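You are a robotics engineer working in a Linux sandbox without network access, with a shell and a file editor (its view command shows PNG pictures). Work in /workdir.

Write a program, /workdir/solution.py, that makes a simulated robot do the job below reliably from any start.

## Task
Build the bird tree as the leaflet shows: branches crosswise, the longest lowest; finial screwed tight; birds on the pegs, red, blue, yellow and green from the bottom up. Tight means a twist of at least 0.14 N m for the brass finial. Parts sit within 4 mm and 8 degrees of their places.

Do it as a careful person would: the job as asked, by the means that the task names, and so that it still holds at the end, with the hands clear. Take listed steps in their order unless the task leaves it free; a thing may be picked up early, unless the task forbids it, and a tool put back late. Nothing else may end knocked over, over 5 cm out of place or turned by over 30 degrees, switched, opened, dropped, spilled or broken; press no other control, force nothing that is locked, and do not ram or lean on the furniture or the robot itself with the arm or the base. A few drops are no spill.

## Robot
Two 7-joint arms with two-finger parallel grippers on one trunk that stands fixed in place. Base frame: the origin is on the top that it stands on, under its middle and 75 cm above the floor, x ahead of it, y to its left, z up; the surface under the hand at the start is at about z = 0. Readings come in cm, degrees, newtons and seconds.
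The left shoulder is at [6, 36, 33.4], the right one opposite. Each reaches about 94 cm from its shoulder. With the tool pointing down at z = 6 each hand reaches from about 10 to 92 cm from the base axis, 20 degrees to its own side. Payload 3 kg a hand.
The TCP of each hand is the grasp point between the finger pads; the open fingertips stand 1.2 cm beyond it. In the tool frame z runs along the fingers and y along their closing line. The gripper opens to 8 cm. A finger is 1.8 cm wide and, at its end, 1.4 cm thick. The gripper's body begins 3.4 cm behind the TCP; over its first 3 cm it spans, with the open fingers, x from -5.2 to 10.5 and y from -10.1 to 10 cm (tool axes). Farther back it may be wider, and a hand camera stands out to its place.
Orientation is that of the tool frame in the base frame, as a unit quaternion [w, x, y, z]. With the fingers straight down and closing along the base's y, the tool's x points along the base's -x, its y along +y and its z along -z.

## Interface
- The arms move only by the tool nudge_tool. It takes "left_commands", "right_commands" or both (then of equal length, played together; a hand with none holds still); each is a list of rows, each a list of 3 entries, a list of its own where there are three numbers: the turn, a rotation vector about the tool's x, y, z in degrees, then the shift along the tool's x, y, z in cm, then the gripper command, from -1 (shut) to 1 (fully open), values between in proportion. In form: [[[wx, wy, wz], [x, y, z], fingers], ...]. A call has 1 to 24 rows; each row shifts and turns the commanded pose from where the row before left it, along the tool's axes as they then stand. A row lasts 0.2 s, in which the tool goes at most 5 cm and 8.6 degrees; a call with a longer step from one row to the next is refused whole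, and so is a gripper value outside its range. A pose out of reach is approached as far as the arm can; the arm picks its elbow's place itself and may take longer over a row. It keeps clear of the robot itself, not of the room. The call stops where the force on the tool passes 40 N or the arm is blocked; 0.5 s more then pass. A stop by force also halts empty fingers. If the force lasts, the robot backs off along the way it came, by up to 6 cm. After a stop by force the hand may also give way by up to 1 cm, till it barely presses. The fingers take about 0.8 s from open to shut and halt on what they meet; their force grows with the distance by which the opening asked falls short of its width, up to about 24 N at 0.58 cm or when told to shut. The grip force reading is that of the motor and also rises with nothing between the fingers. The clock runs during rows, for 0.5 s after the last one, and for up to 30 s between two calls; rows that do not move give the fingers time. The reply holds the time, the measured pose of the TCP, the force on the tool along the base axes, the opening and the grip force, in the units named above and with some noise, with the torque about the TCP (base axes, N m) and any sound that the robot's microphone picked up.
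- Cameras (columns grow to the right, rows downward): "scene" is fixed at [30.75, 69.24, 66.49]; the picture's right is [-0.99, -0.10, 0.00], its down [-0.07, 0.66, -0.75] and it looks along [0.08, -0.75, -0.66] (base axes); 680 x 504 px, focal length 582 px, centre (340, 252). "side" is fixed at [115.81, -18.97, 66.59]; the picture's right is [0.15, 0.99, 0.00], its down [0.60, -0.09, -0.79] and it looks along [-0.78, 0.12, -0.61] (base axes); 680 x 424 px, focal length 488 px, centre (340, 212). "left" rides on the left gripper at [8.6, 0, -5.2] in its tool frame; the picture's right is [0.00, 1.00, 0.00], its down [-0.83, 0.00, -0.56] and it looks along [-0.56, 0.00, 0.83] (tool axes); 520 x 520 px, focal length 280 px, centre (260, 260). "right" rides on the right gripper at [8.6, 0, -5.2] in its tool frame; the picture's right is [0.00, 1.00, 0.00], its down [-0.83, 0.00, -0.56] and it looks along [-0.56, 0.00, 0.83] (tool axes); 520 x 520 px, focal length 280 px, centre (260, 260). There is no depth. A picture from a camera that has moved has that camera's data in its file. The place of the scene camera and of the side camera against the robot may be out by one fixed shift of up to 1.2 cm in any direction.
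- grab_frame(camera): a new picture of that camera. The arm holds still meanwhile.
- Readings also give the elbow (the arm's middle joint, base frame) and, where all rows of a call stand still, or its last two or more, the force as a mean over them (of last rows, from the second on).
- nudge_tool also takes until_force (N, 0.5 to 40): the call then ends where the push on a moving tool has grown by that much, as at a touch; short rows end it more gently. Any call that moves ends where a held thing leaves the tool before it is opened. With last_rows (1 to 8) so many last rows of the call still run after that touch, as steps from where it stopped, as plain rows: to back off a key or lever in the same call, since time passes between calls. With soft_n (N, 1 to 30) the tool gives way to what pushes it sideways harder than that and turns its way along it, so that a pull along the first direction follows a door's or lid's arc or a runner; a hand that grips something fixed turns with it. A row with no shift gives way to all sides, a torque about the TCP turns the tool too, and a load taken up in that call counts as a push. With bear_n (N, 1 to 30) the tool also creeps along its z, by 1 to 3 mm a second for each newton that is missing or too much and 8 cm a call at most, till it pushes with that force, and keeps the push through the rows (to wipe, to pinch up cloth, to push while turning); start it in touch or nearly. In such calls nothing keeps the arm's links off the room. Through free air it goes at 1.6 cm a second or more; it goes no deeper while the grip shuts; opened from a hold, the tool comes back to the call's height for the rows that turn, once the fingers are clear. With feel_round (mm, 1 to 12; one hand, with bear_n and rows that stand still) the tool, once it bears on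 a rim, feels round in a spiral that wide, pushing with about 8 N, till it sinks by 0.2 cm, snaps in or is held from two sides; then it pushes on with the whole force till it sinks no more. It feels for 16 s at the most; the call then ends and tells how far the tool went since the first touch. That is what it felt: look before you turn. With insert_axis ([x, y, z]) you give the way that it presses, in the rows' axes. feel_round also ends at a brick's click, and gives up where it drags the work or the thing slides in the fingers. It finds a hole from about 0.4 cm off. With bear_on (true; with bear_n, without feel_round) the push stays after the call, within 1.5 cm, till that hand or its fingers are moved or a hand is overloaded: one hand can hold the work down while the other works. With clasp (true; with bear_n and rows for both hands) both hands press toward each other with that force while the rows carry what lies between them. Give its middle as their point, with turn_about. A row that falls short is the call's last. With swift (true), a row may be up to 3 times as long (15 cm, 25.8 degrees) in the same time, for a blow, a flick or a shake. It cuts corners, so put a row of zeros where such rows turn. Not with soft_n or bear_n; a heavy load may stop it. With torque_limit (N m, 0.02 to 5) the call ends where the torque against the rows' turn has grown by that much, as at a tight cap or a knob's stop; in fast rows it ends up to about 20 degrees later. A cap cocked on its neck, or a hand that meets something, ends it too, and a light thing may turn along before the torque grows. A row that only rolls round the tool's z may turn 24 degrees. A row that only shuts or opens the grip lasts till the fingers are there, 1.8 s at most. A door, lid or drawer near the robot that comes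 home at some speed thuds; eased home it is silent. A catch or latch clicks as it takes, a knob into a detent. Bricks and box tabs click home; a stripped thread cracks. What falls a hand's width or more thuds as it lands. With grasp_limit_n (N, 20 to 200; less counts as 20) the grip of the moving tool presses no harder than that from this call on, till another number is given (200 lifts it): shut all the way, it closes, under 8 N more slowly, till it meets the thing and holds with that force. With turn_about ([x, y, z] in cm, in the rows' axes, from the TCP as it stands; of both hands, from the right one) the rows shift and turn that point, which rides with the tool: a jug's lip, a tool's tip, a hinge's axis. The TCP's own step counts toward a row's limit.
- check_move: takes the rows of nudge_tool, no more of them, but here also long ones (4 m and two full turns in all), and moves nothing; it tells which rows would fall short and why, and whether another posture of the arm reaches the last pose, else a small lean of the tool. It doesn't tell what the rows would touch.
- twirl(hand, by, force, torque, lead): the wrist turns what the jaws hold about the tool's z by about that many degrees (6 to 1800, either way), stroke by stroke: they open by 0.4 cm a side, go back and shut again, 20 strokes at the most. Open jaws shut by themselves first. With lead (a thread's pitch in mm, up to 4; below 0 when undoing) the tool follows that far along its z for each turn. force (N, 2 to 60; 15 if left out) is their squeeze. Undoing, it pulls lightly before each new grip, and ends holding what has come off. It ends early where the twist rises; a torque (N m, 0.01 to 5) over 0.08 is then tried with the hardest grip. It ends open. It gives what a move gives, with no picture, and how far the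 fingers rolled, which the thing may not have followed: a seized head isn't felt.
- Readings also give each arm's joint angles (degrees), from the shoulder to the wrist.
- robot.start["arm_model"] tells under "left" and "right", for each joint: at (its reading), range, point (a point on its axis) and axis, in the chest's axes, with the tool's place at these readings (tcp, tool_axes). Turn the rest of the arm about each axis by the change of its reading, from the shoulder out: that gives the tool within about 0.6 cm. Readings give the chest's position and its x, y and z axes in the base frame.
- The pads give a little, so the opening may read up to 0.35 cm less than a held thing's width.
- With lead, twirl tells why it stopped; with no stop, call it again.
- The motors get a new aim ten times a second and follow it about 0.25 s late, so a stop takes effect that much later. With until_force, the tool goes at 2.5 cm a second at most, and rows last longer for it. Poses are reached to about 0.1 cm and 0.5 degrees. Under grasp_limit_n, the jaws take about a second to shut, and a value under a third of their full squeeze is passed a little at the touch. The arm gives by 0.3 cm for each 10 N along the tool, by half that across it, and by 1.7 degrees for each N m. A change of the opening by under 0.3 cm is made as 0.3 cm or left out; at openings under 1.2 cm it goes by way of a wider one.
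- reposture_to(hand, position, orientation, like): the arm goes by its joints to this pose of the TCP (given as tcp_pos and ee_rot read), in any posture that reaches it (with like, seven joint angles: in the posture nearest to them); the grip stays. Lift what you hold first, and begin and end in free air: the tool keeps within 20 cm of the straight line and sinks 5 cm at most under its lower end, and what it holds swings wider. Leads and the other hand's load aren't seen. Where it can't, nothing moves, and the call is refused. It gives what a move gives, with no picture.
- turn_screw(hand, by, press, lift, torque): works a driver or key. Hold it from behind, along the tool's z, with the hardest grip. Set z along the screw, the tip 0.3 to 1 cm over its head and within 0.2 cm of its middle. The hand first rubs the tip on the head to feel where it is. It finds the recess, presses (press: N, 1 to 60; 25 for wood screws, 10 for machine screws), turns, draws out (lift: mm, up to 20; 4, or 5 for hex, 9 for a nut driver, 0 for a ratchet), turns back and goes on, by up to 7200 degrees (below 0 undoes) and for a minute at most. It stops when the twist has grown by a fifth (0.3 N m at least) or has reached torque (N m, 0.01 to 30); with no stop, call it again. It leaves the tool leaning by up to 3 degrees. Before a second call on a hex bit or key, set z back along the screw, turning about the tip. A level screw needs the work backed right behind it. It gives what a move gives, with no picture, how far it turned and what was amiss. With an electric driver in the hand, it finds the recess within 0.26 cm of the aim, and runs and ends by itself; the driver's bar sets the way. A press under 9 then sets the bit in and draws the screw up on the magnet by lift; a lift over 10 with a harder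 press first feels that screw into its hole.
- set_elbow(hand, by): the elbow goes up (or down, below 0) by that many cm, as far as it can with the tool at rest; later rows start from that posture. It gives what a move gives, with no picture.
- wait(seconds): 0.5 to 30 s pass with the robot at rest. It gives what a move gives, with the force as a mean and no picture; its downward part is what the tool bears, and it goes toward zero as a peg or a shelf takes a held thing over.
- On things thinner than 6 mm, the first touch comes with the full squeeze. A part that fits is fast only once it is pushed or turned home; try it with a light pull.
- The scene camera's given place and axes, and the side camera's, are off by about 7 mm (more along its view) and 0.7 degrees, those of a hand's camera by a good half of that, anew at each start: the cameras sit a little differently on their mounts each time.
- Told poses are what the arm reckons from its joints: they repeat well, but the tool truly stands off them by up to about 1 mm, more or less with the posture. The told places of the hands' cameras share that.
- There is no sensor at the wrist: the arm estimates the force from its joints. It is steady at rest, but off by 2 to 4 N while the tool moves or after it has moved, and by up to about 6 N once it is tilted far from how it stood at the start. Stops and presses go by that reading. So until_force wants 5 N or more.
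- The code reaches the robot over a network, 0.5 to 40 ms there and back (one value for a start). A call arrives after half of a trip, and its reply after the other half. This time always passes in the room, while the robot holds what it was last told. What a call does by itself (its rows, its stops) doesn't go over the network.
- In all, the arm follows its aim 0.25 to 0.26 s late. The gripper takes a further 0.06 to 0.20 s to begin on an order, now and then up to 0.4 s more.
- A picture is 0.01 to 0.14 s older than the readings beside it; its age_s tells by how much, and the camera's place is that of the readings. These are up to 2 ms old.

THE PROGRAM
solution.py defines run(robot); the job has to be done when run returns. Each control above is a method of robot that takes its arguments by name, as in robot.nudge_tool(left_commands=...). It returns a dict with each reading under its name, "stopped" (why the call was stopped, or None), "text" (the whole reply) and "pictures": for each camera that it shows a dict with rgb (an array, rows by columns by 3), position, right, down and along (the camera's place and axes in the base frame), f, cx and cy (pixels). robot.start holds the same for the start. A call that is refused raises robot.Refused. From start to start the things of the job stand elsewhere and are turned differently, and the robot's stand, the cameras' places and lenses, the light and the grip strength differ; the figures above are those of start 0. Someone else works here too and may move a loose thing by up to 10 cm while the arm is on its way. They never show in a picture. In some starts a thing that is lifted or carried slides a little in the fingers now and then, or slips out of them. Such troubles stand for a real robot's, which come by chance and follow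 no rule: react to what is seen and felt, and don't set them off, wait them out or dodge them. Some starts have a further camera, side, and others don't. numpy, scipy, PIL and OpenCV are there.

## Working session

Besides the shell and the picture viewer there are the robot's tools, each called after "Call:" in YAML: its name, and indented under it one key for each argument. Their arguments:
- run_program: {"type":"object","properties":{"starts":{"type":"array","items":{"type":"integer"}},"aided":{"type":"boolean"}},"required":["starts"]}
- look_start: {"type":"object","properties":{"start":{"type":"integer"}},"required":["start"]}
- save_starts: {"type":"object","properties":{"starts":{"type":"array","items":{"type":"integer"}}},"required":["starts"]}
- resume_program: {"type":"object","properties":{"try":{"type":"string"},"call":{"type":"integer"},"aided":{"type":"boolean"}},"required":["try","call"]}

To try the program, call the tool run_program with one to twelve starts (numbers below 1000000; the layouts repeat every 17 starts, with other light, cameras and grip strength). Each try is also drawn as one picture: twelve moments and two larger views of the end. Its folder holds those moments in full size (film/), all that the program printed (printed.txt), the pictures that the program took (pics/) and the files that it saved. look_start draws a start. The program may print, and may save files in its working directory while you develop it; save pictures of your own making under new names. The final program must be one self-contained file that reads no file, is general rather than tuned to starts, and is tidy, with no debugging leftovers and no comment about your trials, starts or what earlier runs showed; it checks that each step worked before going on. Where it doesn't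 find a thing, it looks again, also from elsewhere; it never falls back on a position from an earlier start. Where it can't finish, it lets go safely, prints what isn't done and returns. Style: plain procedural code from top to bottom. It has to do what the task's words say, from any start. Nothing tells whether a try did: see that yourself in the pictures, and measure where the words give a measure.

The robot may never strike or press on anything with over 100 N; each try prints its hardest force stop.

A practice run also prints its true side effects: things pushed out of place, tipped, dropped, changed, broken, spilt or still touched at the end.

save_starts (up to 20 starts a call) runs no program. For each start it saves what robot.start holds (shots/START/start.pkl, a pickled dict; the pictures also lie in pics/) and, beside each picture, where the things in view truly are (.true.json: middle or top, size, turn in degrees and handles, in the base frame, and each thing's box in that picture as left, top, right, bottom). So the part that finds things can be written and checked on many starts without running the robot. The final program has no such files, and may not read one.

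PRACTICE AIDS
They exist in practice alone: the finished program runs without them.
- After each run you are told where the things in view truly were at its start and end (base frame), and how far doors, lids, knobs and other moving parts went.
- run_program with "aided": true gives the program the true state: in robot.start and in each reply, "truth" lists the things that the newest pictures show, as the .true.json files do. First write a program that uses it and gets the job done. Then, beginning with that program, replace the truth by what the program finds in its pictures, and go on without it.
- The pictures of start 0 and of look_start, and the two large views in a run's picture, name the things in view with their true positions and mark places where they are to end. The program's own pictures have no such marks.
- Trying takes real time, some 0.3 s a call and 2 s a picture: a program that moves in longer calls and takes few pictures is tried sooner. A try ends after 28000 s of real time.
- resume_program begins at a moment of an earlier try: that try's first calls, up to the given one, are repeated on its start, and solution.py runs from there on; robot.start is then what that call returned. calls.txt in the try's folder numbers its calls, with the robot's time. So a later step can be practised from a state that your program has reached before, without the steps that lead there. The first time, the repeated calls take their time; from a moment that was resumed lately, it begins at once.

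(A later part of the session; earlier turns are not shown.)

```bash
cd /workdir; cat src/i_act.py
```

```text
# ---------------------------------------------------------------- keeping track of the parts

GOOD_MATCH, FAIR_MATCH, POOR_MATCH = 0.68, 0.55, 0.42


def shows(part, pose, view):
    """Whether a picture has a clear sight of a part's middle."""
    middle = centre_of(part.shape, pose)[None]
    seen = apply(inv(eye_of(view)), middle)
    hidden = any(crossing(seen, np.zeros(3), box_planes(box))[1][0] for box in covers_for(part, pose)(view))
    return not hidden and pick_pixels(view.free, project(view, middle))[0]


def lose(part, place):
    part.hand, part.pose, part.built, part.last_place = None, None, False, place


def refit(part, views):
    """Fits a loose part anew to close pictures; it counts as lost if it is not there any more."""
    place, heading = centre_of(part.shape, part.pose), long_axis(part, part.pose)[0]
    fit = settled(part, part.pose, views)
    for enough, lifted in ((GOOD_MATCH, False), (FAIR_MATCH + 0.05, True)):
        if fit[1] < enough:
            fit = max(fit, fit_at(part, place, heading, views, lifted), key=lambda fit: fit[1])
    part.pose = fit[0]
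    if fit[1] < FAIR_MATCH:
        lose(part, place)


def notice_changes(place, views):
    """Fits those loose parts near a place anew that the pictures do not show where they were."""
    for part in job.parts:
        if part.pose is not None and not part.built and norm((centre_of(part.shape, part.pose) - place)[:2]) < 16:
            clear = [view for view in views if shows(part, part.pose, view)]
            if len(clear) > 1 and colour_cover(part.shape.pieces[:1], part.pose[None], clear, part.kind)[0] < 0.25:
                refit(part, clear)


def search(part):
    """Looks for a lost part: first where it was last, then all over the table, then from in between."""
    around = floor_grid(np.array([-6.0, 6]), np.array([-6.0, 6]), 0).reshape(-1, 3) + part.last_place * (1, 1, 0)
    views = []
    for spots in (list(around), table_spots((-9, 11), (-36, -18, 0, 18, 36)),
                  table_spots((-20, 1, 18), (-48, -27, -9, 9, 27, 48))):
        views += views_of_table(spots, 28)
        notice_changes(part.last_place, views[:len(around)])
        find_parts(views, FAIR_MATCH, lifts=(0, 1.2))
        if part.pose is not None:
            return
    raise Failure("the %s was not found" % part.name)


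def is_held(part):
    return job.now[part.hand + "_width"] > 0.6 * part.width


def check_hold(part):
    if not is_held(part):
        lose(part, tool_pose(part.hand)[:3, 3])
        raise Setback("it slipped out of the fingers")


def fit_held(part, start, views, spread):
    """A held part's pose in the hand, fitted from a guess on, with its match and how swollen it looks."""
    covers = covers_for(part, views[0].tool @ start)
    pivot = shift(*centre_of(part.shape, start) * (part.shape.outline[0] == 0))

    def posed(numbers):
        return pivot @ nudge(numbers[:6] * spread[:6]) @ inv(pivot) @ start

    def placing(numbers, view):
        return inv(eye_of(view)) @ view.tool @ posed(numbers) @ swell(part.shape, (part.swelling or 0) + numbers[6] * spread[6])

    numbers, quality, _ = fit_edges(part.shape, placing, 7, views, part.kind, covers)
    return posed(numbers), quality, (part.swelling or 0) + numbers[6] * spread[6]


def fit_in_hand(part, views):
    """Fits a held part to its hand's pictures; it stays near where it was unless it has plainly slid or turned."""
    check_hold(part)
    swelling = 1.0 if part.swelling is None else 0.3
    narrow, wide = (0.07, 0.05, 0.07, 1.2, 1.5, 2, swelling), (0.4, 0.08, 0.4, 3, 8, 5, 0.3)
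    pose, quality, swelling = fit_held(part, part.in_hand, views, narrow)
    pivot, down = shift(*centre_of(part.shape, pose) * (part.shape.outline[0] == 0)), -views[0].tool[2, :3] * (1, 0, 1)
    starts = [pose, moved(pose, down), *(pivot @ turn("y", angle) @ inv(pivot) @ pose for angle in (-14, 14))]
    other = max((fit_held(part, start, views, wide) for start in starts), key=lambda fit: fit[1])[0]
    other, better, _ = fit_held(part, other, views, (0.2, 0.05, 0.2, 1.2, 3, 2, 0.3))
    if better > quality + 0.06:
        pose, quality = other, better
    elif part.swelling is None:
        part.swelling = swelling
    if part.kind == "stem":
        pose = pose @ turn("z", (heading_of(pose[1]) + 45) % 90 - 45)  # The flat pads square it up.
    part.in_hand = pose
    return quality


def fit_mate(part, views):
    """Fits the thing that a part is to go on to the pictures of the hand that brings it."""
    mate = mate_of(part)
    tilt = 3.0 if sum(other.built for other in job.parts if other.kind == part.kind) == 1 else 1.0
    spread = {None: (0.1, 0.1, 0.05, 0, 0, 0.3), "stem": (0.15, 0.15, 0.07, 0.8, 0.8, 2), "branch": (0.15, 0.15, 0.12, 0.5, tilt, 2.5)}
    pose, quality = fit_pose(mate.shape, mate.seat, views, spread[mate.kind], mate.kind, covers_for(mate, mate.seat))
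    if quality > POOR_MATCH:
        mate.pose = pose
    return quality


# ---------------------------------------------------------------- taking hold and letting go

PAD_GIVE = 0.12


def move(hand, goal, pace=4.0):
    stopped = slide(hand, goal, pace)
    if stopped:
        raise Setback(stopped)


def feel_to(hand, goal, pace, force):
    """Moves toward a pose till something is touched; tells how far short of it that was."""
    stopped = slide(hand, goal, pace, until_force=force)
    if stopped and "left the tool" in stopped:
        raise Setback(stopped)
    return norm(goal[:3, 3] - tool_pose(hand)[:3, 3]) if stopped else 0.0


def withdraw(hand, distance):
    """Takes the hand away from what it is close to, upward or backward, whichever leaves more room."""
    job.moving, tool = hand, job.aim[hand]
    ways = [up * np.array([0, 0, 1]) - (1 - up) * tool[:3, 2] for up in (1, 0.5, 0)]
    paths = [np.array([moved(tool, way / norm(way) * step) for step in np.linspace(0, distance, 7)[1:]]) for way in ways]
    cloud, boxes = carried_cloud(hand), obstacles(hand)
    move(hand, max(paths, key=lambda path: -np.exp(-4 * least_gap(path, cloud, boxes)).sum())[-1], 1.5)


def views_beside(hand, tool, back):
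    """Pictures from either side, some way behind a pose that the tool is to reach."""
    park(HANDS[hand == "left"])
    steps, cloud, boxes = sidesteps(back), carried_cloud(hand), obstacles(hand)
    for side, more in product((0, 1), (1.5, 2.1)):
        wider = list(steps)
        wider[side] = sidesteps(back)[side] * np.array([1, more, 1])
        roomy = least_gap(tool[None] @ shift(*wider[side]), cloud, boxes)[0] > 0.9
        if roomy and np.isfinite(best_postures(hand, tool[None], 0.3, wider)[1][0]):
            steps = wider
    go_to(hand, tool, steps)
    first = look(hand)
    move(hand, tool @ shift(*steps[1]))
    return [first, look(hand)]


def widest_opening(hand, part, tool, width):
    """How far the jaws can open round a part without touching anything else."""
    more = np.array([0, 0.3, 0.6, 0.9, 1.2])
    room = room_for(hand, part, np.array([tool] * len(more)), width + more, [(0, 0, 0), (0, 0, -2), (0, 0, -4)])
    return width + JAW_ROOM + more[room > 0.7 * min(room[0], 0.4)].max(initial=0)


def pick_up(part):
    """Chooses a grasp, looks at the part from just behind it, takes it and lifts it."""
    hand, grasp = choose_grasp(part, HANDS)
    if hand is None:
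        job.failed = []
        lose(part, centre_of(part.shape, part.pose))
        raise Setback("there is no room to take it")
    tool = part.pose @ grasp.taken
    set_opening(hand, widest_opening(hand, part, tool, grasp.width))
    views = views_beside(hand, tool, LOOK_BACK)
    refit(part, views)
    notice_changes(tool[:3, 3], views)
    find_parts(views, GOOD_MATCH)
    if part.pose is None:
        raise Setback("it is not where it was")
    _, grasp = choose_grasp(part, [hand], like=tool)
    if grasp is None or norm((part.pose @ grasp.taken - tool)[:3, 3]) > 2.5:
        raise Setback("it lies otherwise than it did")
    tool = part.pose @ grasp.taken
    opening = widest_opening(hand, part, tool, grasp.width)
    if abs(opening - job.now[hand + "_width"]) > 0.25:
        set_opening(hand, opening)
    move(hand, tool @ shift(z=1 - LOOK_BACK))
    if feel_to(hand, tool, 0.5, 7) > 0.35:
        raise Setback("the hand met something on its way")
    reached = tool_pose(hand)
    width = set_opening(hand, 0) + PAD_GIVE
    if abs(width - grasp.width) > min(0.35, 0.55 * grasp.width):
        set_opening(hand, opening)
        raise Setback("the jaws closed to %.1f cm instead of %.1f cm" % (width, grasp.width))
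    part.hand, part.width, part.in_hand, part.swelling, part.misses = hand, grasp.width, inv(grasp.held), None, 0
    part.in_hand[[0, 2], 3] += (inv(reached) @ tool)[[0, 2], 3]
    withdraw(hand, 3)
    fit_in_hand(part, [look(hand)])


def let_go(part, back):
    """Opens the jaws and backs off."""
    hand, tool = part.hand, job.aim[part.hand]
    set_opening(hand, widest_opening(hand, part, tool, part.width))
    part.hand, part.pose = None, tool @ part.in_hand
    move(hand, tool @ shift(z=-back), 1.0)


def put_down(part):
    """Puts a held part on a free spot of the board, upright if the grasp allows."""
    hand, (tool, upright) = part.hand, choose_stopover(part)
    if tool is None:
        raise Setback("there is no room to put it down")
    go_to(hand, tool, [(0, 0, -4)])
    move(hand, tool @ shift(z=-1.5))
    check_hold(part)
    feel_to(hand, tool, 0.25, 5)
    let_go(part, LOOK_BACK)
    if upright:
        part.pose = shift(*part.pose[:2, 3], BOARD_TOP) @ turn("z", heading_of(part.pose[:, 0]))


# ---------------------------------------------------------------- putting a part in its place

THREAD_PITCH, TIGHT_TWIST, LEAST_TURNS = 1.0, 0.2, 4.5


def choose_seat(part, like=None):
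    """The best seat for a held part and the height above it to let go at, or None. With like, one near that seat."""
    poses, entry = seats(part)
    cost, drop = (values[0] for values in mount_costs(part.hand, part, inv(part.in_hand)[None], np.array([part.width])))
    if like is not None:
        alike = (norm(rotation_between(like, poses), axis=1) < 20) & (norm((poses - like)[:, :3, 3], axis=1) < 2)
        cost[~(alike & can_slide_to(part.hand, raised(poses @ inv(part.in_hand), poses[0], entry)))] = np.inf
    return (poses[cost.argmin()], drop[cost.argmin()]) if np.isfinite(cost.min()) else (None, None)


def height_above(part, seat, axis):
    return ((tool_pose(part.hand) @ part.in_hand - seat)[:3, 3]) @ axis[:3, 2]


def has_turned(part, view):
    """Whether a held part has plainly given way in the fingers; only then is its new place noted."""
    before = part.in_hand
    quality = fit_in_hand(part, [view])
    twist = rotation_between(before, part.in_hand)[:2 if part.kind in ROUND_KINDS else 3]
    slid = norm(centre_of(part.shape, part.in_hand) - centre_of(part.shape, before))
    if quality > 0.45 and (norm(twist) > 9 or slid > 0.55):
        return True
    part.in_hand = before
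    return False


def branch_sag(bird, seat, view):
    """How far a lowered bird has pushed its branch down, which it does when it misses the peg."""
    branch = mate_of(bird)
    pose = fit_pose(branch.shape, branch.pose, [view], (0.05, 0.05, 0.03, 0.3, 3, 0.7), "branch", covers_for(branch, branch.pose))[0]
    return (seat - pose @ inv(branch.pose) @ seat)[2, 3]


def trial_seats(part, seat):
    """A seat, then ever farther places on a spiral round it; the close-fitting stem is also turned a little."""
    spacing, count, twist = (0.043, 30, 1.3) if part.kind == "stem" else (0.09, 12, 0)
    return [moved(seat, turn("z", 137.5 * k)[:3, 0] * spacing * np.sqrt(k)) @ turn("z", twist * ((k + 1) % 3 - 1))
            for k in range(count)]


def thread_on(part, seat, drop):
    """Lowers a held part onto its mate, and tries again close by when it meets a rim."""
    hand, (poses, entry) = part.hand, seats(part)
    axis = poses[0]
    engaged = {"stem": entry - 0.6, "spacer": entry - 1.3, "branch": entry - 1.3, "finial": entry + 0.1}.get(part.kind, 0.35)
    for trial in trial_seats(part, seat):
        aim = trial @ inv(part.in_hand)
        move(hand, raised(aim, axis, entry + 0.4), 1.0)
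        feel_to(hand, raised(aim, axis, max(drop, engaged - 0.5, 0.05)), 0.15, 5)
        if height_above(part, seat, axis) < engaged:
            view = look(hand)
            if has_turned(part, view):
                break
            if part.kind not in BIRD_COLOURS or branch_sag(part, seat, view) < 0.55:
                if drop < engaged - 0.5:
                    feel_to(hand, raised(aim, axis, drop), 0.3, 8)
                return
        move(hand, raised(aim, axis, entry + 0.4), 1.0)
    move(hand, raised(aim, axis, entry + HOVER), 1.0)
    part.misses += 1
    raise Setback("it would not go on")


def twirl(hand, by, **options):
    """Turns the finial along its thread; tells how far, and why that ended early, if so."""
    reply = call("twirl", hand=hand, by=by, force=20, lead=np.sign(by) * THREAD_PITCH, **options)
    job.aim[hand], job.grip[hand] = tool_pose(hand), job.now[hand + "_width"] / 4 - 1
    return reply.get("fingers rolled", 0), reply["stopped"] or ""


def screw_tight(part):
    """Turns the finial till it is tight after enough turns; where it binds early, backs it off and starts again."""
    hand, turned = part.hand, 0
    for _ in range(9):
        rolled, stopped = twirl(hand, 720, torque=TIGHT_TWIST)
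        turned += rolled
        if "rose to the torque" in stopped and turned > 360 * LEAST_TURNS:
            return
        if stopped and rolled < 45:
            twirl(hand, -min(turned + 90, 1800))
            turned = 0
    let_go(part, AIM_BACK)
    raise Failure("the finial does not screw down tight")


def is_seated(part, views):
    """Whether some pictures show a part on its seat."""
    fit_mate(part, views)
    seat = mate_of(part).pose @ inv(mate_of(part).seat) @ part.seat
    spread = (0.15, 0.15, 0.25, 2, 2, 0 if part.kind in ROUND_KINDS else 4)
    pose, quality = fit_pose(part.shape, seat, views, spread, part.kind, covers_for(part, seat))
    off = norm(centre_of(part.shape, pose) - centre_of(part.shape, seat))
    return quality > POOR_MATCH and off < 0.45 and norm(rotation_between(seat, pose)[:2]) < 8


def confirm(part, hand):
    """Looks at a part's seat from one side after another till it is seen there."""
    part.pose, part.built = part.seat, True
    middle, headings = centre_of(part.shape, part.seat), range(0, 360, 30)
    poses = np.vstack([view_poses(middle, 20, headings, (-60, -45)), view_poses(middle, 27, headings, (-50, -25))])
    extra, views = np.repeat([0.0, 3.0], len(poses) // 2), []
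    for hand in [hand] * 4 + [HANDS[hand == "left"]] * 3:
        view = look_from(hand, poses, extra)
        if view is not None:
            views.append(view)
            extra += np.where(norm(rotation_between(view.tool, poses), axis=1) < 40, np.inf, 0)
            if len(views) > 1 and is_seated(part, views[-2:]):
                return
    lose(part, part.seat[:3, 3])
    raise Setback("it is not seen in its place")


def mount(part):
    """Puts a held part in its place; false if it is not held in a way that allows that."""
    hand = part.hand
    seat, drop = choose_seat(part)
    if seat is None or part.misses > 1:
        return False
    poses, entry = seats(part)
    views = views_beside(hand, raised(seat @ inv(part.in_hand), poses[0], entry + HOVER), AIM_BACK)
    fit_in_hand(part, views)
    fit_mate(part, views)
    seat, drop = choose_seat(part, like=seat)
    if seat is None:
        raise Setback("it cannot go on as it is held")
    hover = raised(seat @ inv(part.in_hand), poses[0], entry + HOVER)
    move(hand, hover @ shift(z=-AIM_BACK))
    move(hand, hover, 1.5)
    try:
        thread_on(part, seat, -0.3 if part.kind == "stem" else drop)
    except Setback:
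        if part.hand is None or is_held(part) or part.kind == "finial":
            raise
    if part.kind == "finial":
        screw_tight(part)
    let_go(part, AIM_BACK)
    if part.kind in ("stem", *ROUND_KINDS):
        seat = seats(part)[0][0]
    part.seat = mate_of(part).seat @ inv(mate_of(part).pose) @ seat
    confirm(part, hand)
    return True


# ---------------------------------------------------------------- the job

def recover(part):
    """After a setback: notes a lost part and takes the hand out of any tight spot."""
    hand = job.moving
    try:
        if part.hand is not None:
            check_hold(part)
    except Setback:
        set_opening(hand, 4)
    if part.pose is not None and job.tried:
        job.failed.append(job.tried)
    if least_gap(job.aim[hand][None], carried_cloud(hand), obstacles(hand))[0] < 1:
        withdraw(hand, 4)


def install(part):
    """Works on a part till it is seen in its place."""
    job.worked_out, job.failed, troubled = {}, [], False
    for _ in range(22):
        try:
            if troubled:
                recover(part)
            troubled = False
            if part.hand is None and part.pose is None:
                search(part)
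            if part.hand is None:
                pick_up(part)
            if mount(part):
                return
            put_down(part)
        except Setback as trouble:
            print("%s: %s" % (part.name, trouble))
            troubled = True
    raise Failure("the %s could not be put on" % part.name)


def prepare():
    views = get_bearings()
    job.parts = kit()
    find_parts(views, 0.5)
    job.unseen = []


def take_awkward_first(part):
    """Of the loose parts that are just like one, lets the one that leans most be the next."""
    alike = [other for other in job.parts if other.kind == part.kind and other.shape is part.shape and not other.built]
    other = max(alike, key=lambda other: -1 if other.pose is None else lean_of(other.pose) // 15)
    part.pose, other.pose = other.pose, part.pose


def look_over():
    """Looks at every bird again; one that has come off no longer counts as built."""
    for part in job.parts:
        if part.kind in BIRD_COLOURS:
            try:
                confirm(part, job.moving)
            except Setback as trouble:
                print("%s: %s" % (part.name, trouble))


def build():
    for _ in range(3):
        for part in job.parts:
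            if not part.built:
                take_awkward_first(part)
                install(part)
        look_over()
        if all(part.built for part in job.parts):
            return


def clear_away(hand):
    """Sets down what a hand still holds, if need be right below it, and takes the arm to its rest."""
    for part in [part for part in job.parts if part.hand == hand]:
        try:
            put_down(part)
        except Setback:
            slide(hand, shift(z=-job.aim[hand][2, 3]) @ job.aim[hand], 0.5, until_force=5)
            set_opening(hand, part.width + 1.5)
            part.hand, part.pose = None, job.aim[hand] @ part.in_hand
            withdraw(hand, LOOK_BACK)
    park(hand)


def run(robot):
    wake_up(robot)
    try:
        prepare()
        build()
    except (Setback, Failure) as trouble:
        print("Giving up: %s." % trouble)
    for hand in sorted(HANDS, key=lambda hand: hand != job.moving):
        try:
            clear_away(hand)
        except Setback as trouble:
            print("The %s arm stays where it is: %s." % (hand, trouble))
    missing = [part.name for part in job.parts if not part.built] if job.parts else ["the whole tree"]
    print("Not done: %s." % ", ".join(missing) if missing else "The bird tree is built.")
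```

```bash
cd /workdir; cat src/c_arm.py
```

```text
# ---------------------------------------------------------------- the robot's body

CAMERA_MOUNT = shift(8.64, 0, -5.2) @ turn("y", -34.2) @ turn("z", 90)
EASY_POSTURE = np.array([0, 10, 0, 110, 0, 65, -45.0])
POSTURE_WEIGHTS = np.array([0.2, 0.2, 1.0, 0.1, 0.4, 0.2, 0.1])
ARM_RADII = np.array([7.5, 8.5, 7, 7, 4.5, 4.5, 6.5, 6, 6, 5.5, 5.5])


def tool_pose(hand):
    w, x, y, z = job.now[hand + "_ee_rot"]
    return shift(*job.now[hand + "_tcp_pos"]) @ spin(Rotation.from_quat([x, y, z, w]).as_rotvec(degrees=True))


def posture(hand):
    return np.array(job.now[hand + "_joint angles"], float)


def finger_boxes(opening):
    near = opening / 2
    return [block((-0.9, near, -1.2), (0.9, near + 1.4, 1.2), turn("z", side)) for side in (0, 180)] + \
           [block((-1.05, near + 0.4, -3.6), (1.05, near + 2.7, -1.2), turn("z", side)) for side in (0, 180)]


def hand_boxes(hand):
    """The gripper's body with its camera and the wrist's last link, in the tool frame."""
    return [block((-2.0, -10.2, -11.5), (2.0, 10.2, -3.4)),
            block((-5.2, -1.7, -8.2), (-2.0, 1.7, -4.4)),
            block((-1.4, -1.4, -2.8), (1.4, 1.4, 0.1), CAMERA_MOUNT),
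            block((0, -0.6, -0.6), (6.5, 0.6, 0.6), shift(2, 0, -9.7) @ turn("y", -26)),
            block((-3.2, -3.5, -10.5), (3.2, 3.5, -8.5)),
            block((-4.4, -4.4, -16), (4.4, 10, -10.4), turn("z", 0 if hand == "left" else 180))]


def finger_points(opening):
    return np.vstack([skin(box, 0.4) for box in finger_boxes(opening)])


def body_points(hand):
    return np.vstack([skin(box, 1.0 if k == 5 else 0.65) for k, box in enumerate(hand_boxes(hand))])


def arm_axes(hand, postures):
    """Points on the joint axes, their directions and the tool's pose, for many postures."""
    model = job.robot.start["arm_model"][hand]
    frame = np.tile(job.chest, (len(postures), 1, 1))
    points, axes = [], []
    for point, axis, change in zip(np.array(model["point"]), np.array(model["axis"]), (postures - model["at"]).T):
        points.append(frame[:, :3, :3] @ point + frame[:, :3, 3])
        axes.append(frame[:, :3, :3] @ axis)
        step = np.tile(np.eye(4), (len(postures), 1, 1))
        step[:, :3, :3] = Rotation.from_rotvec(np.outer(change, axis), degrees=True).as_matrix()
        step[:, :3, 3] = point - step[:, :3, :3] @ point
        frame = frame @ step
    tool = shift(*model["tcp"])
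    tool[:3, :3] = np.transpose(model["tool_axes"])
    return np.stack(points, 1), np.stack(axes, 1), frame @ tool


def arm_balls(hand, postures):
    """Centres of the balls that cover an arm from the upper arm to the wrist, and the tool's pose."""
    points, axes, tool = arm_axes(hand, postures)
    upper, elbow, wrist = points[:, 2], points[:, 3], points[:, 4]
    back = axes[:, 4] * np.sign(((elbow - wrist) * axes[:, 4]).sum(1, keepdims=True))
    strut, behind = wrist + 7.5 * axes[:, 5], tool[:, :3, 3] - 19.5 * tool[:, :3, 2]
    centres = [upper, elbow, wrist + 32 * back, wrist + 23 * back, strut + 16 * back, strut + 8 * back,
               strut, wrist, (wrist + behind) / 2, behind, behind - 5 * tool[:, :3, 2]]
    return np.stack(centres, 1), tool


def solve_arm(hand, goals, postures, relax=False):
    """Postures that reach the goals, from given ones on, and their ease: 1 is ample, below 0 is out of reach."""
    low, high = np.transpose(job.robot.start["arm_model"][hand]["range"])
    postures = np.array(postures, float)
    rounds = 45 if relax else 14
    for count in range(rounds):
        points, axes, tool = arm_axes(hand, postures)
        twist = np.radians(np.einsum("nij,nj->ni", tool[:, :3, :3], rotation_between(tool, goals)))
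        error = np.hstack([(goals[:, :3, 3] - tool[:, :3, 3]) / 30, twist])
        jacobian = np.concatenate([np.cross(axes, tool[:, None, :3, 3] - points) / 30, axes], 2)
        undo = jacobian @ inv(np.swapaxes(jacobian, 1, 2) @ jacobian + 0.003 * np.eye(6))
        step = np.degrees(np.einsum("nij,nj->ni", undo, error))
        if relax and count < rounds - 10:
            pull = 0.3 * POSTURE_WEIGHTS * (EASY_POSTURE - postures)
            pull += np.maximum(low + 28 - postures, 0) - np.maximum(postures - high + 28, 0)
            step += pull - np.einsum("nij,nkj,nk->ni", undo, jacobian, pull)
        postures += step * np.minimum(1, 25 / (np.abs(step).max(1, keepdims=True) + 1e-9))
        if relax:
            postures[:, 6] = (postures[:, 6] - EASY_POSTURE[6] + 180) % 360 - 180 + EASY_POSTURE[6]
        postures[:, :6] = np.clip(postures[:, :6], low[:6], high[:6])
    agility = np.linalg.svd(jacobian, compute_uv=False)[:, -1]
    leeway = np.minimum(postures - low, high - postures).min(1)
    return postures, np.where(norm(error, axis=1) < 0.004, np.minimum((agility - 0.08) / 0.08, (leeway - 2) / 10), -1)


def best_postures(hand, goals, least_ease=0.5, steps=()):
    """For each goal an easy, free posture near the present one, and its cost (infinite if there is none).

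    From that posture the tool can also make some steps along its own axes.
    """
    now = posture(hand)
    seeds = np.array([now, EASY_POSTURE, EASY_POSTURE + (0, 0, 0, 0, 80, 0, 0), EASY_POSTURE - (0, 0, 0, 0, 80, 0, 0)])
    repeated = np.repeat(goals, len(seeds), 0)
    postures, ease = solve_arm(hand, repeated, np.tile(seeds, (len(goals), 1)), relax=True)
    good = (ease > least_ease) & (arm_gap(hand, postures) > 1 + 2 * least_ease)
    for step in steps:
        if good.any():
            stepped, stepped_ease = solve_arm(hand, repeated[good] @ shift(*step), postures[good])
            ease[good] = np.minimum(ease[good], stepped_ease)
            good[good] = (stepped_ease > least_ease) & (arm_gap(hand, stepped) > 1 + least_ease)
    cost = np.sqrt(((postures - EASY_POSTURE) ** 2) @ POSTURE_WEIGHTS) / 60 + np.abs(postures - now).max(1) / 200
    cost = np.where(good, cost + 3 * np.maximum(1 - ease, 0), np.inf).reshape(len(goals), -1)
    return postures.reshape(len(goals), -1, 7)[np.arange(len(goals)), cost.argmin(1)], cost.min(1)


def can_slide_to(hand, tools):
    """Whether an arm gets to each of some poses near by without taking up another posture."""
    return solve_arm(hand, tools, np.tile(posture(hand), (len(tools), 1)))[1] > 0.1


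# ---------------------------------------------------------------- what is in the way

def obstacles(hand, without=None):
    """All that a hand must keep clear of: first the ground, then the robot, the leaflet and the parts.

    A hand that waits for its turn will find the other arm at rest.
    """
    other = HANDS[hand == "left"]
    centres, tool = arm_balls(other, (posture(other) if hand == job.moving else job.rest[other])[None])
    boxes = job.ground + job.fixed + job.unseen + job.leaflet
    boxes += [ball(centre, radius + 1) for centre, radius in zip(centres[0], ARM_RADII)]
    boxes += [(tool[0] @ frame, half, 1.0) for frame, half, _ in hand_boxes(other) + finger_boxes(8)]
    for part in job.parts:
        if part.pose is not None and part.hand is None and part is not without:
            boxes += part_boxes(part, part.pose)
    return boxes


def clustered(points):
    """Points in equally long groups that each lie close together, with the groups' centres and radii."""
    cell = np.unique(np.floor(points / 3.5), axis=0, return_inverse=True)[1].ravel()
    groups = [points[cell == k] for k in range(cell.max() + 1)]
    groups = np.array([np.resize(group[first:first + 24], (24, 3)) for group in groups for first in range(0, len(group), 24)])
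    centres = (groups.min(1) + groups.max(1)) / 2
    return groups, centres, norm(groups - centres[:, None], axis=2).max(1)


def least_gap(poses, cloud, boxes):
    """For each pose, the least distance from a clustered cloud that rides on it to some boxes, 3 at most."""
    groups, centres, radii = cloud
    least, placed, middle = np.full(len(poses), 3.0), apply(poses, centres), centres.mean(0)
    reach, middles = (norm(centres - middle, axis=1) + radii).max(), apply(poses, middle[None])[:, 0]
    for box in boxes:
        near = np.flatnonzero((gaps(middles, [box]) - reach < least) & (least > -0.3))
        if len(near):
            gap = gaps(placed[near], [box])
            least[near] = np.minimum(least[near], (gap + radii).min(1))
            pose, group = np.nonzero((gap - radii < least[near, None]) & (least[near, None] > -0.3))
            np.minimum.at(least, near[pose], gaps(apply(poses[near[pose]], groups[group]), [box]).min(1))
    return least


def arm_gap(hand, postures):
    return (gaps(arm_balls(hand, postures)[0], obstacles(hand)) - ARM_RADII).min(1)


def carried_cloud(hand):
    """The hand as it is, with what it holds, as points in the tool frame."""
    points = [job.body[hand][0].reshape(-1, 3), finger_points(job.now[hand + "_width"])]
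    for part in job.parts:
        if part.hand == hand:
            points += [skin(box, 0.8) for box in part_boxes(part, part.in_hand)]
    return clustered(np.unique(np.vstack(points), axis=0))


# ---------------------------------------------------------------- moving

def call(control, **arguments):
    reply = getattr(job.robot, control)(**arguments)
    job.now = {**job.now, **reply}
    return reply


def slide(hand, goal, pace=4.0, **options):
    """Moves the tool straight to a pose, by at most pace cm a row; tells why it stopped early, if so."""
    tool = job.aim[hand]
    way, twist = goal[:3, 3] - tool[:3, 3], rotation_between(tool, goal)
    count = int(max(1, np.ceil(norm(way) / pace), np.ceil(norm(twist) / 7)))
    rows = []
    for _ in range(count):
        rows.append([(twist / count).tolist(), (way @ tool[:3, :3] / count).tolist(), job.grip[hand]])
        tool = tool @ spin(twist / count)
    rows.append([[0, 0, 0], [0, 0, 0], job.grip[hand]])
    for first in range(0, count, 24):
        reply = call("nudge_tool", **{hand + "_commands": rows[first:first + 24]}, **options)
        job.aim[hand] = tool_pose(hand)
        if reply["stopped"]:
            return reply["stopped"]
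        if "out of reach" in reply["text"]:
            raise Setback("the %s arm fell short" % hand)
    job.aim[hand] = goal
    return None


def set_opening(hand, opening):
    job.grip[hand] = float(np.clip(opening / 4 - 1, -1, 1))
    call("nudge_tool", **{hand + "_commands": [[[0, 0, 0], [0, 0, 0], job.grip[hand]]]})
    return job.now[hand + "_width"]


def leg_is_free(hand, start, end, cloud, boxes):
    """Whether the straight way between two postures is free; it may begin and end close to things."""
    tools = arm_axes(hand, np.linspace(start, end, 9))[2]
    length = norm(np.diff(apply(tools, cloud[1]), axis=0), axis=2).max(1).sum()
    count = int(length / 1.5) + 3
    centres, tools = arm_balls(hand, np.linspace(start, end, count))
    line = np.linspace(tools[0, :3, 3], tools[-1, :3, 3], count)
    if norm(tools[:, :3, 3] - line, axis=1).max() > 17 or tools[:, 2, 3].min() < line[:, 2].min() - 3.5:
        return False
    gap = np.minimum(least_gap(tools, cloud, boxes), (gaps(centres, boxes) - ARM_RADII).min(1))
    gone = np.linspace(0, length, count)
    wanted = np.minimum(gap[0] - 0.15 + 0.12 * gone, gap[-1] - 0.15 + 0.12 * gone[::-1])
    return (gap >= np.minimum(wanted, 1.8)).all()


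def detours(hand, start):
    """A posture and others above, behind and beside it, through which a way may lead."""
    tool = arm_axes(hand, start[None])[2][0]
    home = job.chest[:3, 3] + job.robot.start["arm_model"][hand]["point"][0] - tool[:3, 3]
    home *= (1, 1, 0) / norm(home[:2])
    offsets = [(0, 0, rise) - back * tool[:3, 2] + inward * home
               for rise, back, inward in [(5, 0, 0), (0, 7, 0), (11, 0, 0), (8, 8, 0), (18, 0, 0), (18, 0, 10),
                                          (26, 0, 5), (34, 0, 12), (22, 0, -10)]]
    offsets += [(job.site @ turn("z", angle))[:3, 0] * 7 + (0, 0, 1) for angle in range(0, 360, 45)]
    postures, ease = solve_arm(hand, np.array([moved(tool, offset) for offset in offsets]), [start] * len(offsets))
    return np.vstack([start, postures[ease > 0.2]])


def find_way(hand, start, end):
    """The shortest free chain of postures between two, or None."""
    cloud, boxes = carried_cloud(hand), obstacles(hand)
    stops = np.vstack([job.rest[hand], *(detours(hand, around) for around in (start, end, (start + end) / 2))])
    roomy = np.minimum(least_gap(arm_axes(hand, stops)[2], cloud, boxes), arm_gap(hand, stops)) > 1
    stops = np.vstack([start, end, stops[roomy]])
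    lengths, free = np.abs(stops[:, None] - stops).max(2) + 10, np.eye(len(stops), dtype=bool)
    while True:
        onward = dijkstra(lengths, indices=1, return_predecessors=True)[1]
        if onward[0] < 0:
            return None
        chain = [0]
        while chain[-1] != 1:
            chain.append(onward[chain[-1]])
        for a, b in zip(chain, chain[1:]):
            free[a, b] = free[a, b] or leg_is_free(hand, stops[a], stops[b], cloud, boxes)
            if not free[a, b]:
                lengths[a, b] = lengths[b, a] = np.inf
                break
        else:
            return stops[chain[1:]]


def reposture(hand, pose, like):
    """Takes the arm by its joints to a pose; false if the robot refuses."""
    x, y, z, w = Rotation.from_matrix(pose[:3, :3]).as_quat()
    try:
        stopped = call("reposture_to", hand=hand, position=pose[:3, 3].tolist(), orientation=[w, x, y, z],
                       like=like.tolist())["stopped"]
    except job.robot.Refused:
        return False
    job.aim[hand] = tool_pose(hand) if stopped else pose
    if stopped:
        raise Setback(stopped)
    return True


def travel(hand, goal, end):
    """Takes the arm through free air to a pose, which it reaches in a given posture; a refused leg is halved."""
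    job.moving = hand
    way = find_way(hand, posture(hand), end)
    if way is None:
        raise Setback("no free way for the %s arm" % hand)
    for stop, pose in zip(way, [*arm_axes(hand, way)[2][:-1], goal]):
        if not reposture(hand, pose, stop):
            halfway = (posture(hand) + stop) / 2
            if not (reposture(hand, arm_axes(hand, halfway[None])[2][0], halfway) and reposture(hand, pose, stop)):
                raise Setback("the %s arm refused a move" % hand)


def go_to(hand, pose, steps):
    """Takes the tool to the first of some steps off a pose, in a posture from which it can slide to all of them."""
    park(HANDS[hand == "left"])
    job.tried, goal = (hand, pose), pose @ shift(*steps[0])
    end, cost = best_postures(hand, pose[None], 0, steps)
    if np.isinf(cost[0]):
        raise Setback("it is out of the %s arm's reach" % hand)
    travel(hand, goal, solve_arm(hand, goal[None], end)[0][0])


def rest_pose(hand):
    return shift(38, 42 if hand == "left" else -42, 44) @ pointing(0)


def park(hand):
    if np.abs(posture(hand) - job.rest[hand]).max() > 8:
        travel(hand, rest_pose(hand), job.rest[hand])


def wake_up(robot):
    vars(job).clear()
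    job.robot, job.now = robot, dict(robot.start)
    job.chest = shift(*robot.start["chest position"])
    job.chest[:3, :3] = np.transpose(robot.start["chest axes"])
    job.aim = {hand: tool_pose(hand) for hand in HANDS}
    job.grip = {hand: job.now[hand + "_width"] / 4 - 1 for hand in HANDS}
    job.lens, job.cast = {hand: np.eye(4) for hand in HANDS}, {}
    job.body = {hand: clustered(body_points(hand)) for hand in HANDS}
    job.rest = {hand: solve_arm(hand, rest_pose(hand)[None], [EASY_POSTURE], relax=True)[0][0] for hand in HANDS}
    job.ground = [block((-200, -200, -50), (200, 200, 0))]
    job.fixed = [block((-4, -4, -5), (4, 4, 120), rounding=3), block((-8, -8, -5), (8, 8, 12), rounding=5)]
    for side in (-36, 36):
        job.fixed += [block((-10, side - 9, -9), (14, side + 9, 30), rounding=8), ball((6, side, 33), 12)]
    job.parts, job.leaflet, job.unseen, job.failed, job.moving, job.tried = [], [], [], [], None, None
```

```bash
cd /workdir; cat src/g_find.py src/f_survey.py
```

```text
# ---------------------------------------------------------------- finding the parts

GRID_STEP = 0.4


def ground_height(points):
    """The height of the table, the board or the base under some points."""
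    x, y, _ = np.moveaxis(np.abs(apply(inv(job.site), points)), -1, 0)
    on_board = (x < BOARD_HALF[0]) & (y < BOARD_HALF[1])
    return np.where(np.maximum(x, y) < BASE_HALF, BASE_TOP, BOARD_TOP * on_board)


def locate_leaflet(views):
    """Finds the leaning leaflet by the lines that frame its pictures, and notes it as an obstacle."""
    across, up = np.linspace(-20, 20, 40), np.linspace(1.5, 28.5, 24)
    lines = [(0, y, z) for y in across for z in (0.8, 9.7, 18.5, 27.2)]
    lines += [(0, y, z) for y in (-20.2, -10.1, 0, 10.1, 20.2) for z in up if z < 27 and (z > 9.7 or y < -10 or y > 20)]
    lines = apply(turn("y", -30), np.array(lines))
    ink = []
    for view in views:
        grey = view.rgb.mean(2)
        paper = cv2.morphologyEx(grey, cv2.MORPH_CLOSE, np.ones((7, 7), np.uint8))
        ink.append(np.clip((paper - grey) / 15, 0, 1) * (paper > np.percentile(grey, 65)) * view.free)
    best = np.array([-17.5, -7.0, 0.0])
    for blur, reach, steps in ((2.5, (5, 13, 7), (21, 41, 11)), (1.0, (0.6, 0.8, 1.2), (9, 9, 9))):
        trials = np.array(list(product(*(np.linspace(b - r, b + r, n) for b, r, n in zip(best, reach, steps)))))
        frames = np.array([job.site @ shift(x, y) @ turn("z", heading) for x, y, heading in trials])
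        points = apply(frames, lines)
        match = sum(pick_pixels(cv2.GaussianBlur(marks.astype(np.float32), (0, 0), blur), project(view, points)).mean(1)
                    for view, marks in zip(views, ink))
        best, frame = trials[match.argmax()], frames[match.argmax()]
    job.leaflet = [block((-3, -21.4, -1), (0.3, 21.4, 30.5), frame @ turn("y", -30))]


def top_view(views, kind, lift):
    """A grid over the table, and how much of a kind's colour the views see there on parts lifted off the ground.

    Known parts are left out, but not wholly if a lifted part may lie across them.
    """
    grid = apply(job.site, floor_grid(np.arange(-40, 22, GRID_STEP), np.arange(-60, 59, GRID_STEP), 0))
    grid[..., 2] = ground_height(grid) + {"branch": 0.7, "stem": 1.2}.get(kind, 1.4) + lift
    seen, coloured = np.zeros((2, *grid.shape[:2]))
    for view in views:
        hidden = np.zeros(view.free.shape, np.uint8)
        for part in job.parts:
            if part.pose is not None and part.hand is None:
                for piece in part.shape.pieces[:3]:
                    paint_hull(hidden, project(view, apply(part.pose, piece)))
        trust = view.free * np.where(hidden, 0.04 * (lift > 0), 1)
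        pixels = project(view, grid)
        weight = pick_pixels(trust, pixels) * (25 / norm(grid - eye_of(view)[:3, 3], axis=2)) ** 3
        seen += weight
        coloured += weight * pick_pixels(kind_mask(view, kind), pixels)
    return grid, (coloured / (seen + 0.15)).astype(np.float32)


def likely_places(grid, colour, outline, count):
    """The vacant places and headings where a patch of colour best matches a part's outline, a bar with round ends."""
    half, radius = outline
    ticks = GRID_STEP * np.arange(-int((half + radius + 2) / GRID_STEP), int((half + radius + 2) / GRID_STEP) + 1)
    headings = np.arange(0, 180, 4) if half else [0]
    matches = []
    for heading in headings:
        along, across, _ = np.moveaxis(np.abs(apply(turn("z", -heading), floor_grid(ticks, ticks, 0))), -1, 0)
        beyond = np.hypot(np.maximum(along - half, 0), across) - radius
        inside, around = beyond < 0, (beyond > 0.5) & (beyond < 1.6)
        zones = [inside, inside & (along >= half - 1), around, around & (along >= half) & (across < radius)]
        weights = sum(sign * zone / zone.sum() for sign, zone in zip((0.5, 0.5, -0.5, -0.5), zones))
        matches.append(cv2.filter2D(colour, -1, weights.astype(np.float32)))
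    match, best = np.max(matches, 0), np.argmax(matches, 0)
    places = []
    while len(places) < count and match.max() > 0.17:
        peak = np.unravel_index(match.argmax(), match.shape)
        if not is_taken(grid[peak]):
            places.append((grid[peak], headings[best[peak]] + heading_of(job.site[:, 0])))
        match[norm((grid - grid[peak])[..., :2], axis=2) < 2.2 + half / 4] = 0
    return places


def attitudes(kind, heading, slopes):
    """The ways in which a part of a kind may stand, and those in which it may lie or lean; a long one may slope."""
    lines = [turn("z", heading) @ turn("y", -slope) for slope in slopes]
    if kind == "stem":
        return [line @ turn("y", 90) for line in lines], [line @ turn("y", -90) for line in lines]
    if kind == "branch":
        return lines, [line @ turn("x", roll) for line in lines for roll in (-25, 25, -55, 55, -90, 90, -149, 149, 180)]
    rolls = range(0, 360, 30) if kind in BIRD_COLOURS else [0]
    leans = {"spacer": (25, 60, 90), "finial": (30, 90, 120)}.get(kind, (30, 97))
    return [turn("z", roll) for roll in rolls], \
           [turn("z", toward) @ turn("y", lean) @ turn("z", roll) for lean in leans for toward in range(0, 360, 24) for roll in rolls]


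def colour_cover(pieces, poses, views, kind):
    """For each pose, the share of some pieces' outer points that the views see in a kind's colour."""
    points = np.vstack([piece.mean(0) + 0.8 * (piece[::len(piece) // 12 + 1] - piece.mean(0)) for piece in pieces])
    seen, coloured = np.zeros((2, len(poses)))
    for view in views:
        pixels = project(view, apply(poses, points))
        free = pick_pixels(view.free, pixels)
        seen += free.sum(1)
        coloured += (free & pick_pixels(kind_mask(view, kind), pixels)).sum(1)
    return coloured / (seen + 1)


def silhouette_match(shape, pose, views, kind):
    """How well the shape's silhouette and the patch of its colour there overlap, from 0 to 1."""
    shared, either = 0.0, 1.0
    for view in views:
        pieces = [project(view, apply(pose, piece)) for piece in shape.pieces]
        band = int(0.6 * view.focal / norm(centre_of(shape, pose) - eye_of(view)[:3, 3])) + 1
        left, top = np.maximum(np.vstack(pieces).min(0).astype(int) - band, 0)
        right, bottom = np.maximum(np.vstack(pieces).max(0).astype(int) + band, 0)
        free, coloured = (image[top:bottom, left:right] for image in (view.free, kind_mask(view, kind)))
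        if free.size:
            inside = np.zeros(free.shape, np.uint8)
            for piece in pieces:
                paint_hull(inside, piece - (left, top))
            near = cv2.dilate(inside, np.ones((2 * band + 1, 2 * band + 1), np.uint8)) > 0
            shared += (free & coloured & (inside > 0)).sum()
            either += (free & near & (coloured | (inside > 0))).sum()
    return shared / either


def settled(part, pose, views):
    """A loose part's pose, fitted from a guess on, and its match. A round part gets its y axis level."""
    shape, covers = part.shape, covers_for(part, pose)
    upright = lean_of(pose) < 0.1 and not shape.outline[0]
    spread = (0.25, 0.25, 0.3, 2.5, 2.5, 2) if shape.outline[0] else (0.2, 0.2, 0.1, 0, 0, 9) if upright else (0.2, 0.2, 0.2, 9, 9, 9)
    pose, quality = fit_pose(shape, pose, views, spread, part.kind, covers)
    if part.kind == "spacer" and lean_of(pose) > 90:
        pose = pose @ shift(z=SPACER_HEIGHT) @ turn("x", 180)
    if part.kind in ROUND_KINDS:
        pose = shift(*pose[:3, 3]) @ turn("z", 0 if upright else heading_of(pose[:, 2])) @ turn("y", lean_of(pose))
    quality = np.sqrt(quality * silhouette_match(shape, pose, views, part.kind))
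    if part.kind == "stem":
        quality *= 0.85 + 0.25 * colour_cover(shape.pieces[1:], pose[None], views, "finial")[0]
    elif not upright and lean_of(pose) > (100 if part.kind == "branch" else 0):
        quality *= 0.95
    height = clearance(shape, pose)
    if abs(height) > 0.3 and not shape.outline[0]:
        quality *= 0.93
    return moved(pose, (0, 0, -height if abs(height) < 0.3 else 0)), quality


def best_views(place, views):
    """The nearest views that show a place clearly."""
    around = place + 1.5 * np.array(list(product((-1, 1), (-1, 1), [0])))
    views = [view for view in views if pick_pixels(view.free, project(view, around)).mean() > 0.7]
    views.sort(key=lambda view: norm(eye_of(view)[:3, 3] - place))
    reach = [norm(eye_of(view)[:3, 3] - place) for view in views]
    return [view for k, view in enumerate(views[:3]) if k < 2 or reach[k] < 1.5 * reach[0]]


def clearance(shape, poses):
    """How high a shape floats above the ground in some poses."""
    corners = apply(poses, shape.corners[::len(shape.corners) // 150 + 1])
    return (corners[..., 2] - ground_height(corners)).min(-1)


def grounded(shape, centres, turns, lifts):
    """The poses in which a shape, turned in some ways, is some lifts off the ground with its middle over some points."""
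    poses = np.array([shift(*centre) @ np.array(turns) @ shift(*-shape.middle) for centre in centres])
    poses[..., 2, 3] -= clearance(shape, poses)
    return np.concatenate([shift(z=lift) @ poses for lift in lifts])


def long_axis(part, pose):
    """The heading and the slope of a long part."""
    axis = pose[:3, 2 if part.kind == "stem" else 0]
    return heading_of(axis), np.degrees(np.arcsin(axis[2]))


def fit_at(part, place, heading, views, lifted=False):
    """The best fit of a part at a place and its match, tried from the attitudes that suit its colour, then its edges.

    A lifted part may lie on other things.
    """
    shape, views = part.shape, best_views(place, views)
    if len(views) < 2:
        return None, 0.0
    steps = np.array(list(product((0, -0.35, 0.35), (0, -0.35, 0.35), [0])))
    lifts = (0, 0.5, 1, 1.7) if lifted else (0.7, 0) if part.kind == "stem" else [0]
    fits, tries = [], 2 + lifted
    for group in attitudes(part.kind, heading, np.arange(-18, 19, 4.5) if lifted else [0]):
        poses = grounded(shape, place + steps, group, lifts)
        cover = np.array([colour_cover(shape.pieces[:3], some, views, part.kind) for some in poses])
        poses = poses[cover.argmax(0), np.arange(len(group))][np.argsort(-cover.max(0))[:20]]
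        poses = sorted(poses, key=lambda pose: -silhouette_match(shape, pose, views, part.kind))
        fits += [settled(part, pose, views) for pose in poses[:tries]]
    pose = max(fits, key=lambda fit: fit[1])[0]
    heading, slope = long_axis(part, pose)
    standing, lying = attitudes(part.kind, heading, [slope])
    lifts = [max(clearance(shape, pose), 0) if lifted or part.kind == "stem" else 0]
    if part.kind in BIRD_COLOURS:
        poses = [*grounded(shape, [centre_of(shape, pose)], standing, lifts)[0],
                 *(pose @ turn("z", roll) for roll in range(15, 360, 15))]
    else:
        poses = grounded(shape, [centre_of(shape, pose)], standing + lying, lifts)[0]
    covers = covers_for(part, pose)
    poses = sorted(poses, key=lambda pose: -edge_match(shape, pose, views, part.kind, covers))
    return max(fits + [settled(part, pose, views) for pose in poses[:tries]], key=lambda fit: fit[1])


def find_parts(views, least, lifts=(0,)):
    """Gives a pose to each lost part that the views show; the best matches take their places first."""
    while True:
        lost, fits = [part for part in job.parts if part.pose is None], []
        groups = {}
        for part in lost:
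            groups.setdefault((part.kind, id(part.shape)), []).append(part)
        for alike, lift in product(groups.values(), lifts):
            part, count = alike[0], len(alike) + 2 + 3 * (len(lost) < 4 and not lift)
            for place, heading in likely_places(*top_view(views, part.kind, lift), part.shape.outline, count):
                fits.append((*fit_at(part, place, heading, views, lift > 0), alike))
        job.debug_fits = getattr(job, "debug_fits", []) + fits
        for pose, quality, alike in sorted(fits, key=lambda fit: -fit[1]):
            free = [part for part in alike if part.pose is None]
            if free and quality > least and not is_taken(centre_of(free[0].shape, pose)):
                free[0].pose, free[0].quality = pose, quality
        if all(part.pose is None for part in lost):
            return


def is_taken(place):
    taken = [box for part in job.parts if part.pose is not None and part.hand is None for box in part_boxes(part, part.pose)]
    return gaps(place[None], taken)[0] < 0.3

# ---------------------------------------------------------------- looking around

def view_poses(target, distance, headings, tilts):
    """Tool poses that show a point in the clear part of the hand's picture."""
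    spot = CAMERA_MOUNT[:3, 3] + distance * turn("y", -20)[:3, 2]
    return np.array([shift(*target) @ pointing(heading, tilt) @ shift(*-spot) for heading in headings for tilt in tilts])


def open_poses(hand, poses):
    """The postures for some poses and their costs, infinite where the hand has no room."""
    postures, cost = best_postures(hand, poses)
    cost[least_gap(poses, carried_cloud(hand), obstacles(hand)) < 2] = np.inf
    return postures, cost


def look_from(hand, poses, extra_cost=0):
    """A picture from the easiest of some poses, or None if none can be reached."""
    park(HANDS[hand == "left"])
    postures, cost = open_poses(hand, poses)
    cost += extra_cost
    for k in np.argsort(cost)[:4]:
        if np.isfinite(cost[k]):
            try:
                travel(hand, poses[k], postures[k])
                return look(hand)
            except Setback:
                continue
    return None


def views_of_base(hand):
    """Pictures of the base with the hand turned in as many different ways as come easily."""
    poses = view_poses(job.site[:3, 3] + (0, 0, BASE_TOP), 22, range(0, 360, 30), (-55, -20, 18))
    park(HANDS[hand == "left"])
    postures, cost = open_poses(hand, poses)
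    chosen = [cost.argmin()]
    for _ in range(7):
        apart = np.min([norm(rotation_between(poses[k], poses), axis=1) for k in chosen], 0)
        chosen.append((apart - 20 * cost).argmax())
    views = []
    while chosen:
        k = min(chosen, key=lambda k: np.abs(postures[k] - posture(hand)).max())
        chosen.remove(k)
        views.append(look_from(hand, poses[k:k + 1]))
    return [view for view in views if view is not None]


def handiest(point):
    """The hands in the order of how easily they get above a point."""
    return sorted(HANDS, key=lambda hand: abs(norm(point[:2] - (6, 36 if hand == "left" else -36)) - 50))


def views_of_table(spots, distance):
    """Pictures looking down on some points of the table."""
    views = []
    for spot in sorted(spots, key=lambda spot: handiest(spot)[0]):
        poses = view_poses(spot, distance, range(0, 360, 30), (-20, -32, -8))
        for hand in handiest(spot):
            view = look_from(hand, poses, np.tile((0, 0.5, 0.5), 12))
            if view is not None:
                views.append(view)
                break
    return views


def table_spots(xs, ys):
    return list(apply(job.site, floor_grid(np.array(xs), np.array(ys), 0).reshape(-1, 3)))


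def find_base():
    """Finds the board, then the base on it, and calibrates the hands' cameras there; gives far and close pictures."""
    overview = [as_view(camera, picture) for camera, picture in job.robot.start["pictures"].items()]
    for attempt in range(3):
        job.site, match = locate_board(overview)
        job.unseen = [block((-25, -50, -5), (25, 50, 5), job.site),
                      block((-10, -37, 0), (0, 23, 31), job.site @ shift(-14.5) @ turn("y", -30))] if match > 0.5 else []
        for hand in HANDS:
            park(hand)
        overview = [look(camera) for camera in job.robot.start["pictures"] if camera in HANDS or attempt or match <= 0.5]
        if match > 0.5 or attempt:
            close = {}
            for hand in HANDS:
                job.lens[hand], close[hand] = np.eye(4), views_of_base(hand)
                if calibrate(hand, close[hand]) < 0.5:
                    break
                balance_colours(hand, close[hand])
            else:
                return [view for view in overview if view.camera in HANDS], close["left"] + close["right"]
            overview += sum(close.values(), [])
    raise Setback("the base was not found")


def get_bearings():
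    """Finds the base and the leaflet; gives pictures of the whole table."""
    overview, close = find_base()
    table = views_of_table(table_spots((-9, 11), (-36, -18, 0, 18, 36)), 28)
    for hand in HANDS:
        calibrate(hand, [view for view in close + table + overview if view.camera == hand])
    locate_leaflet(table + overview)
    job.ground += furniture(job.site)
    job.base = SimpleNamespace(kind=None, shape=base_shape(), pose=job.site, seat=job.site)
    return table + close
```

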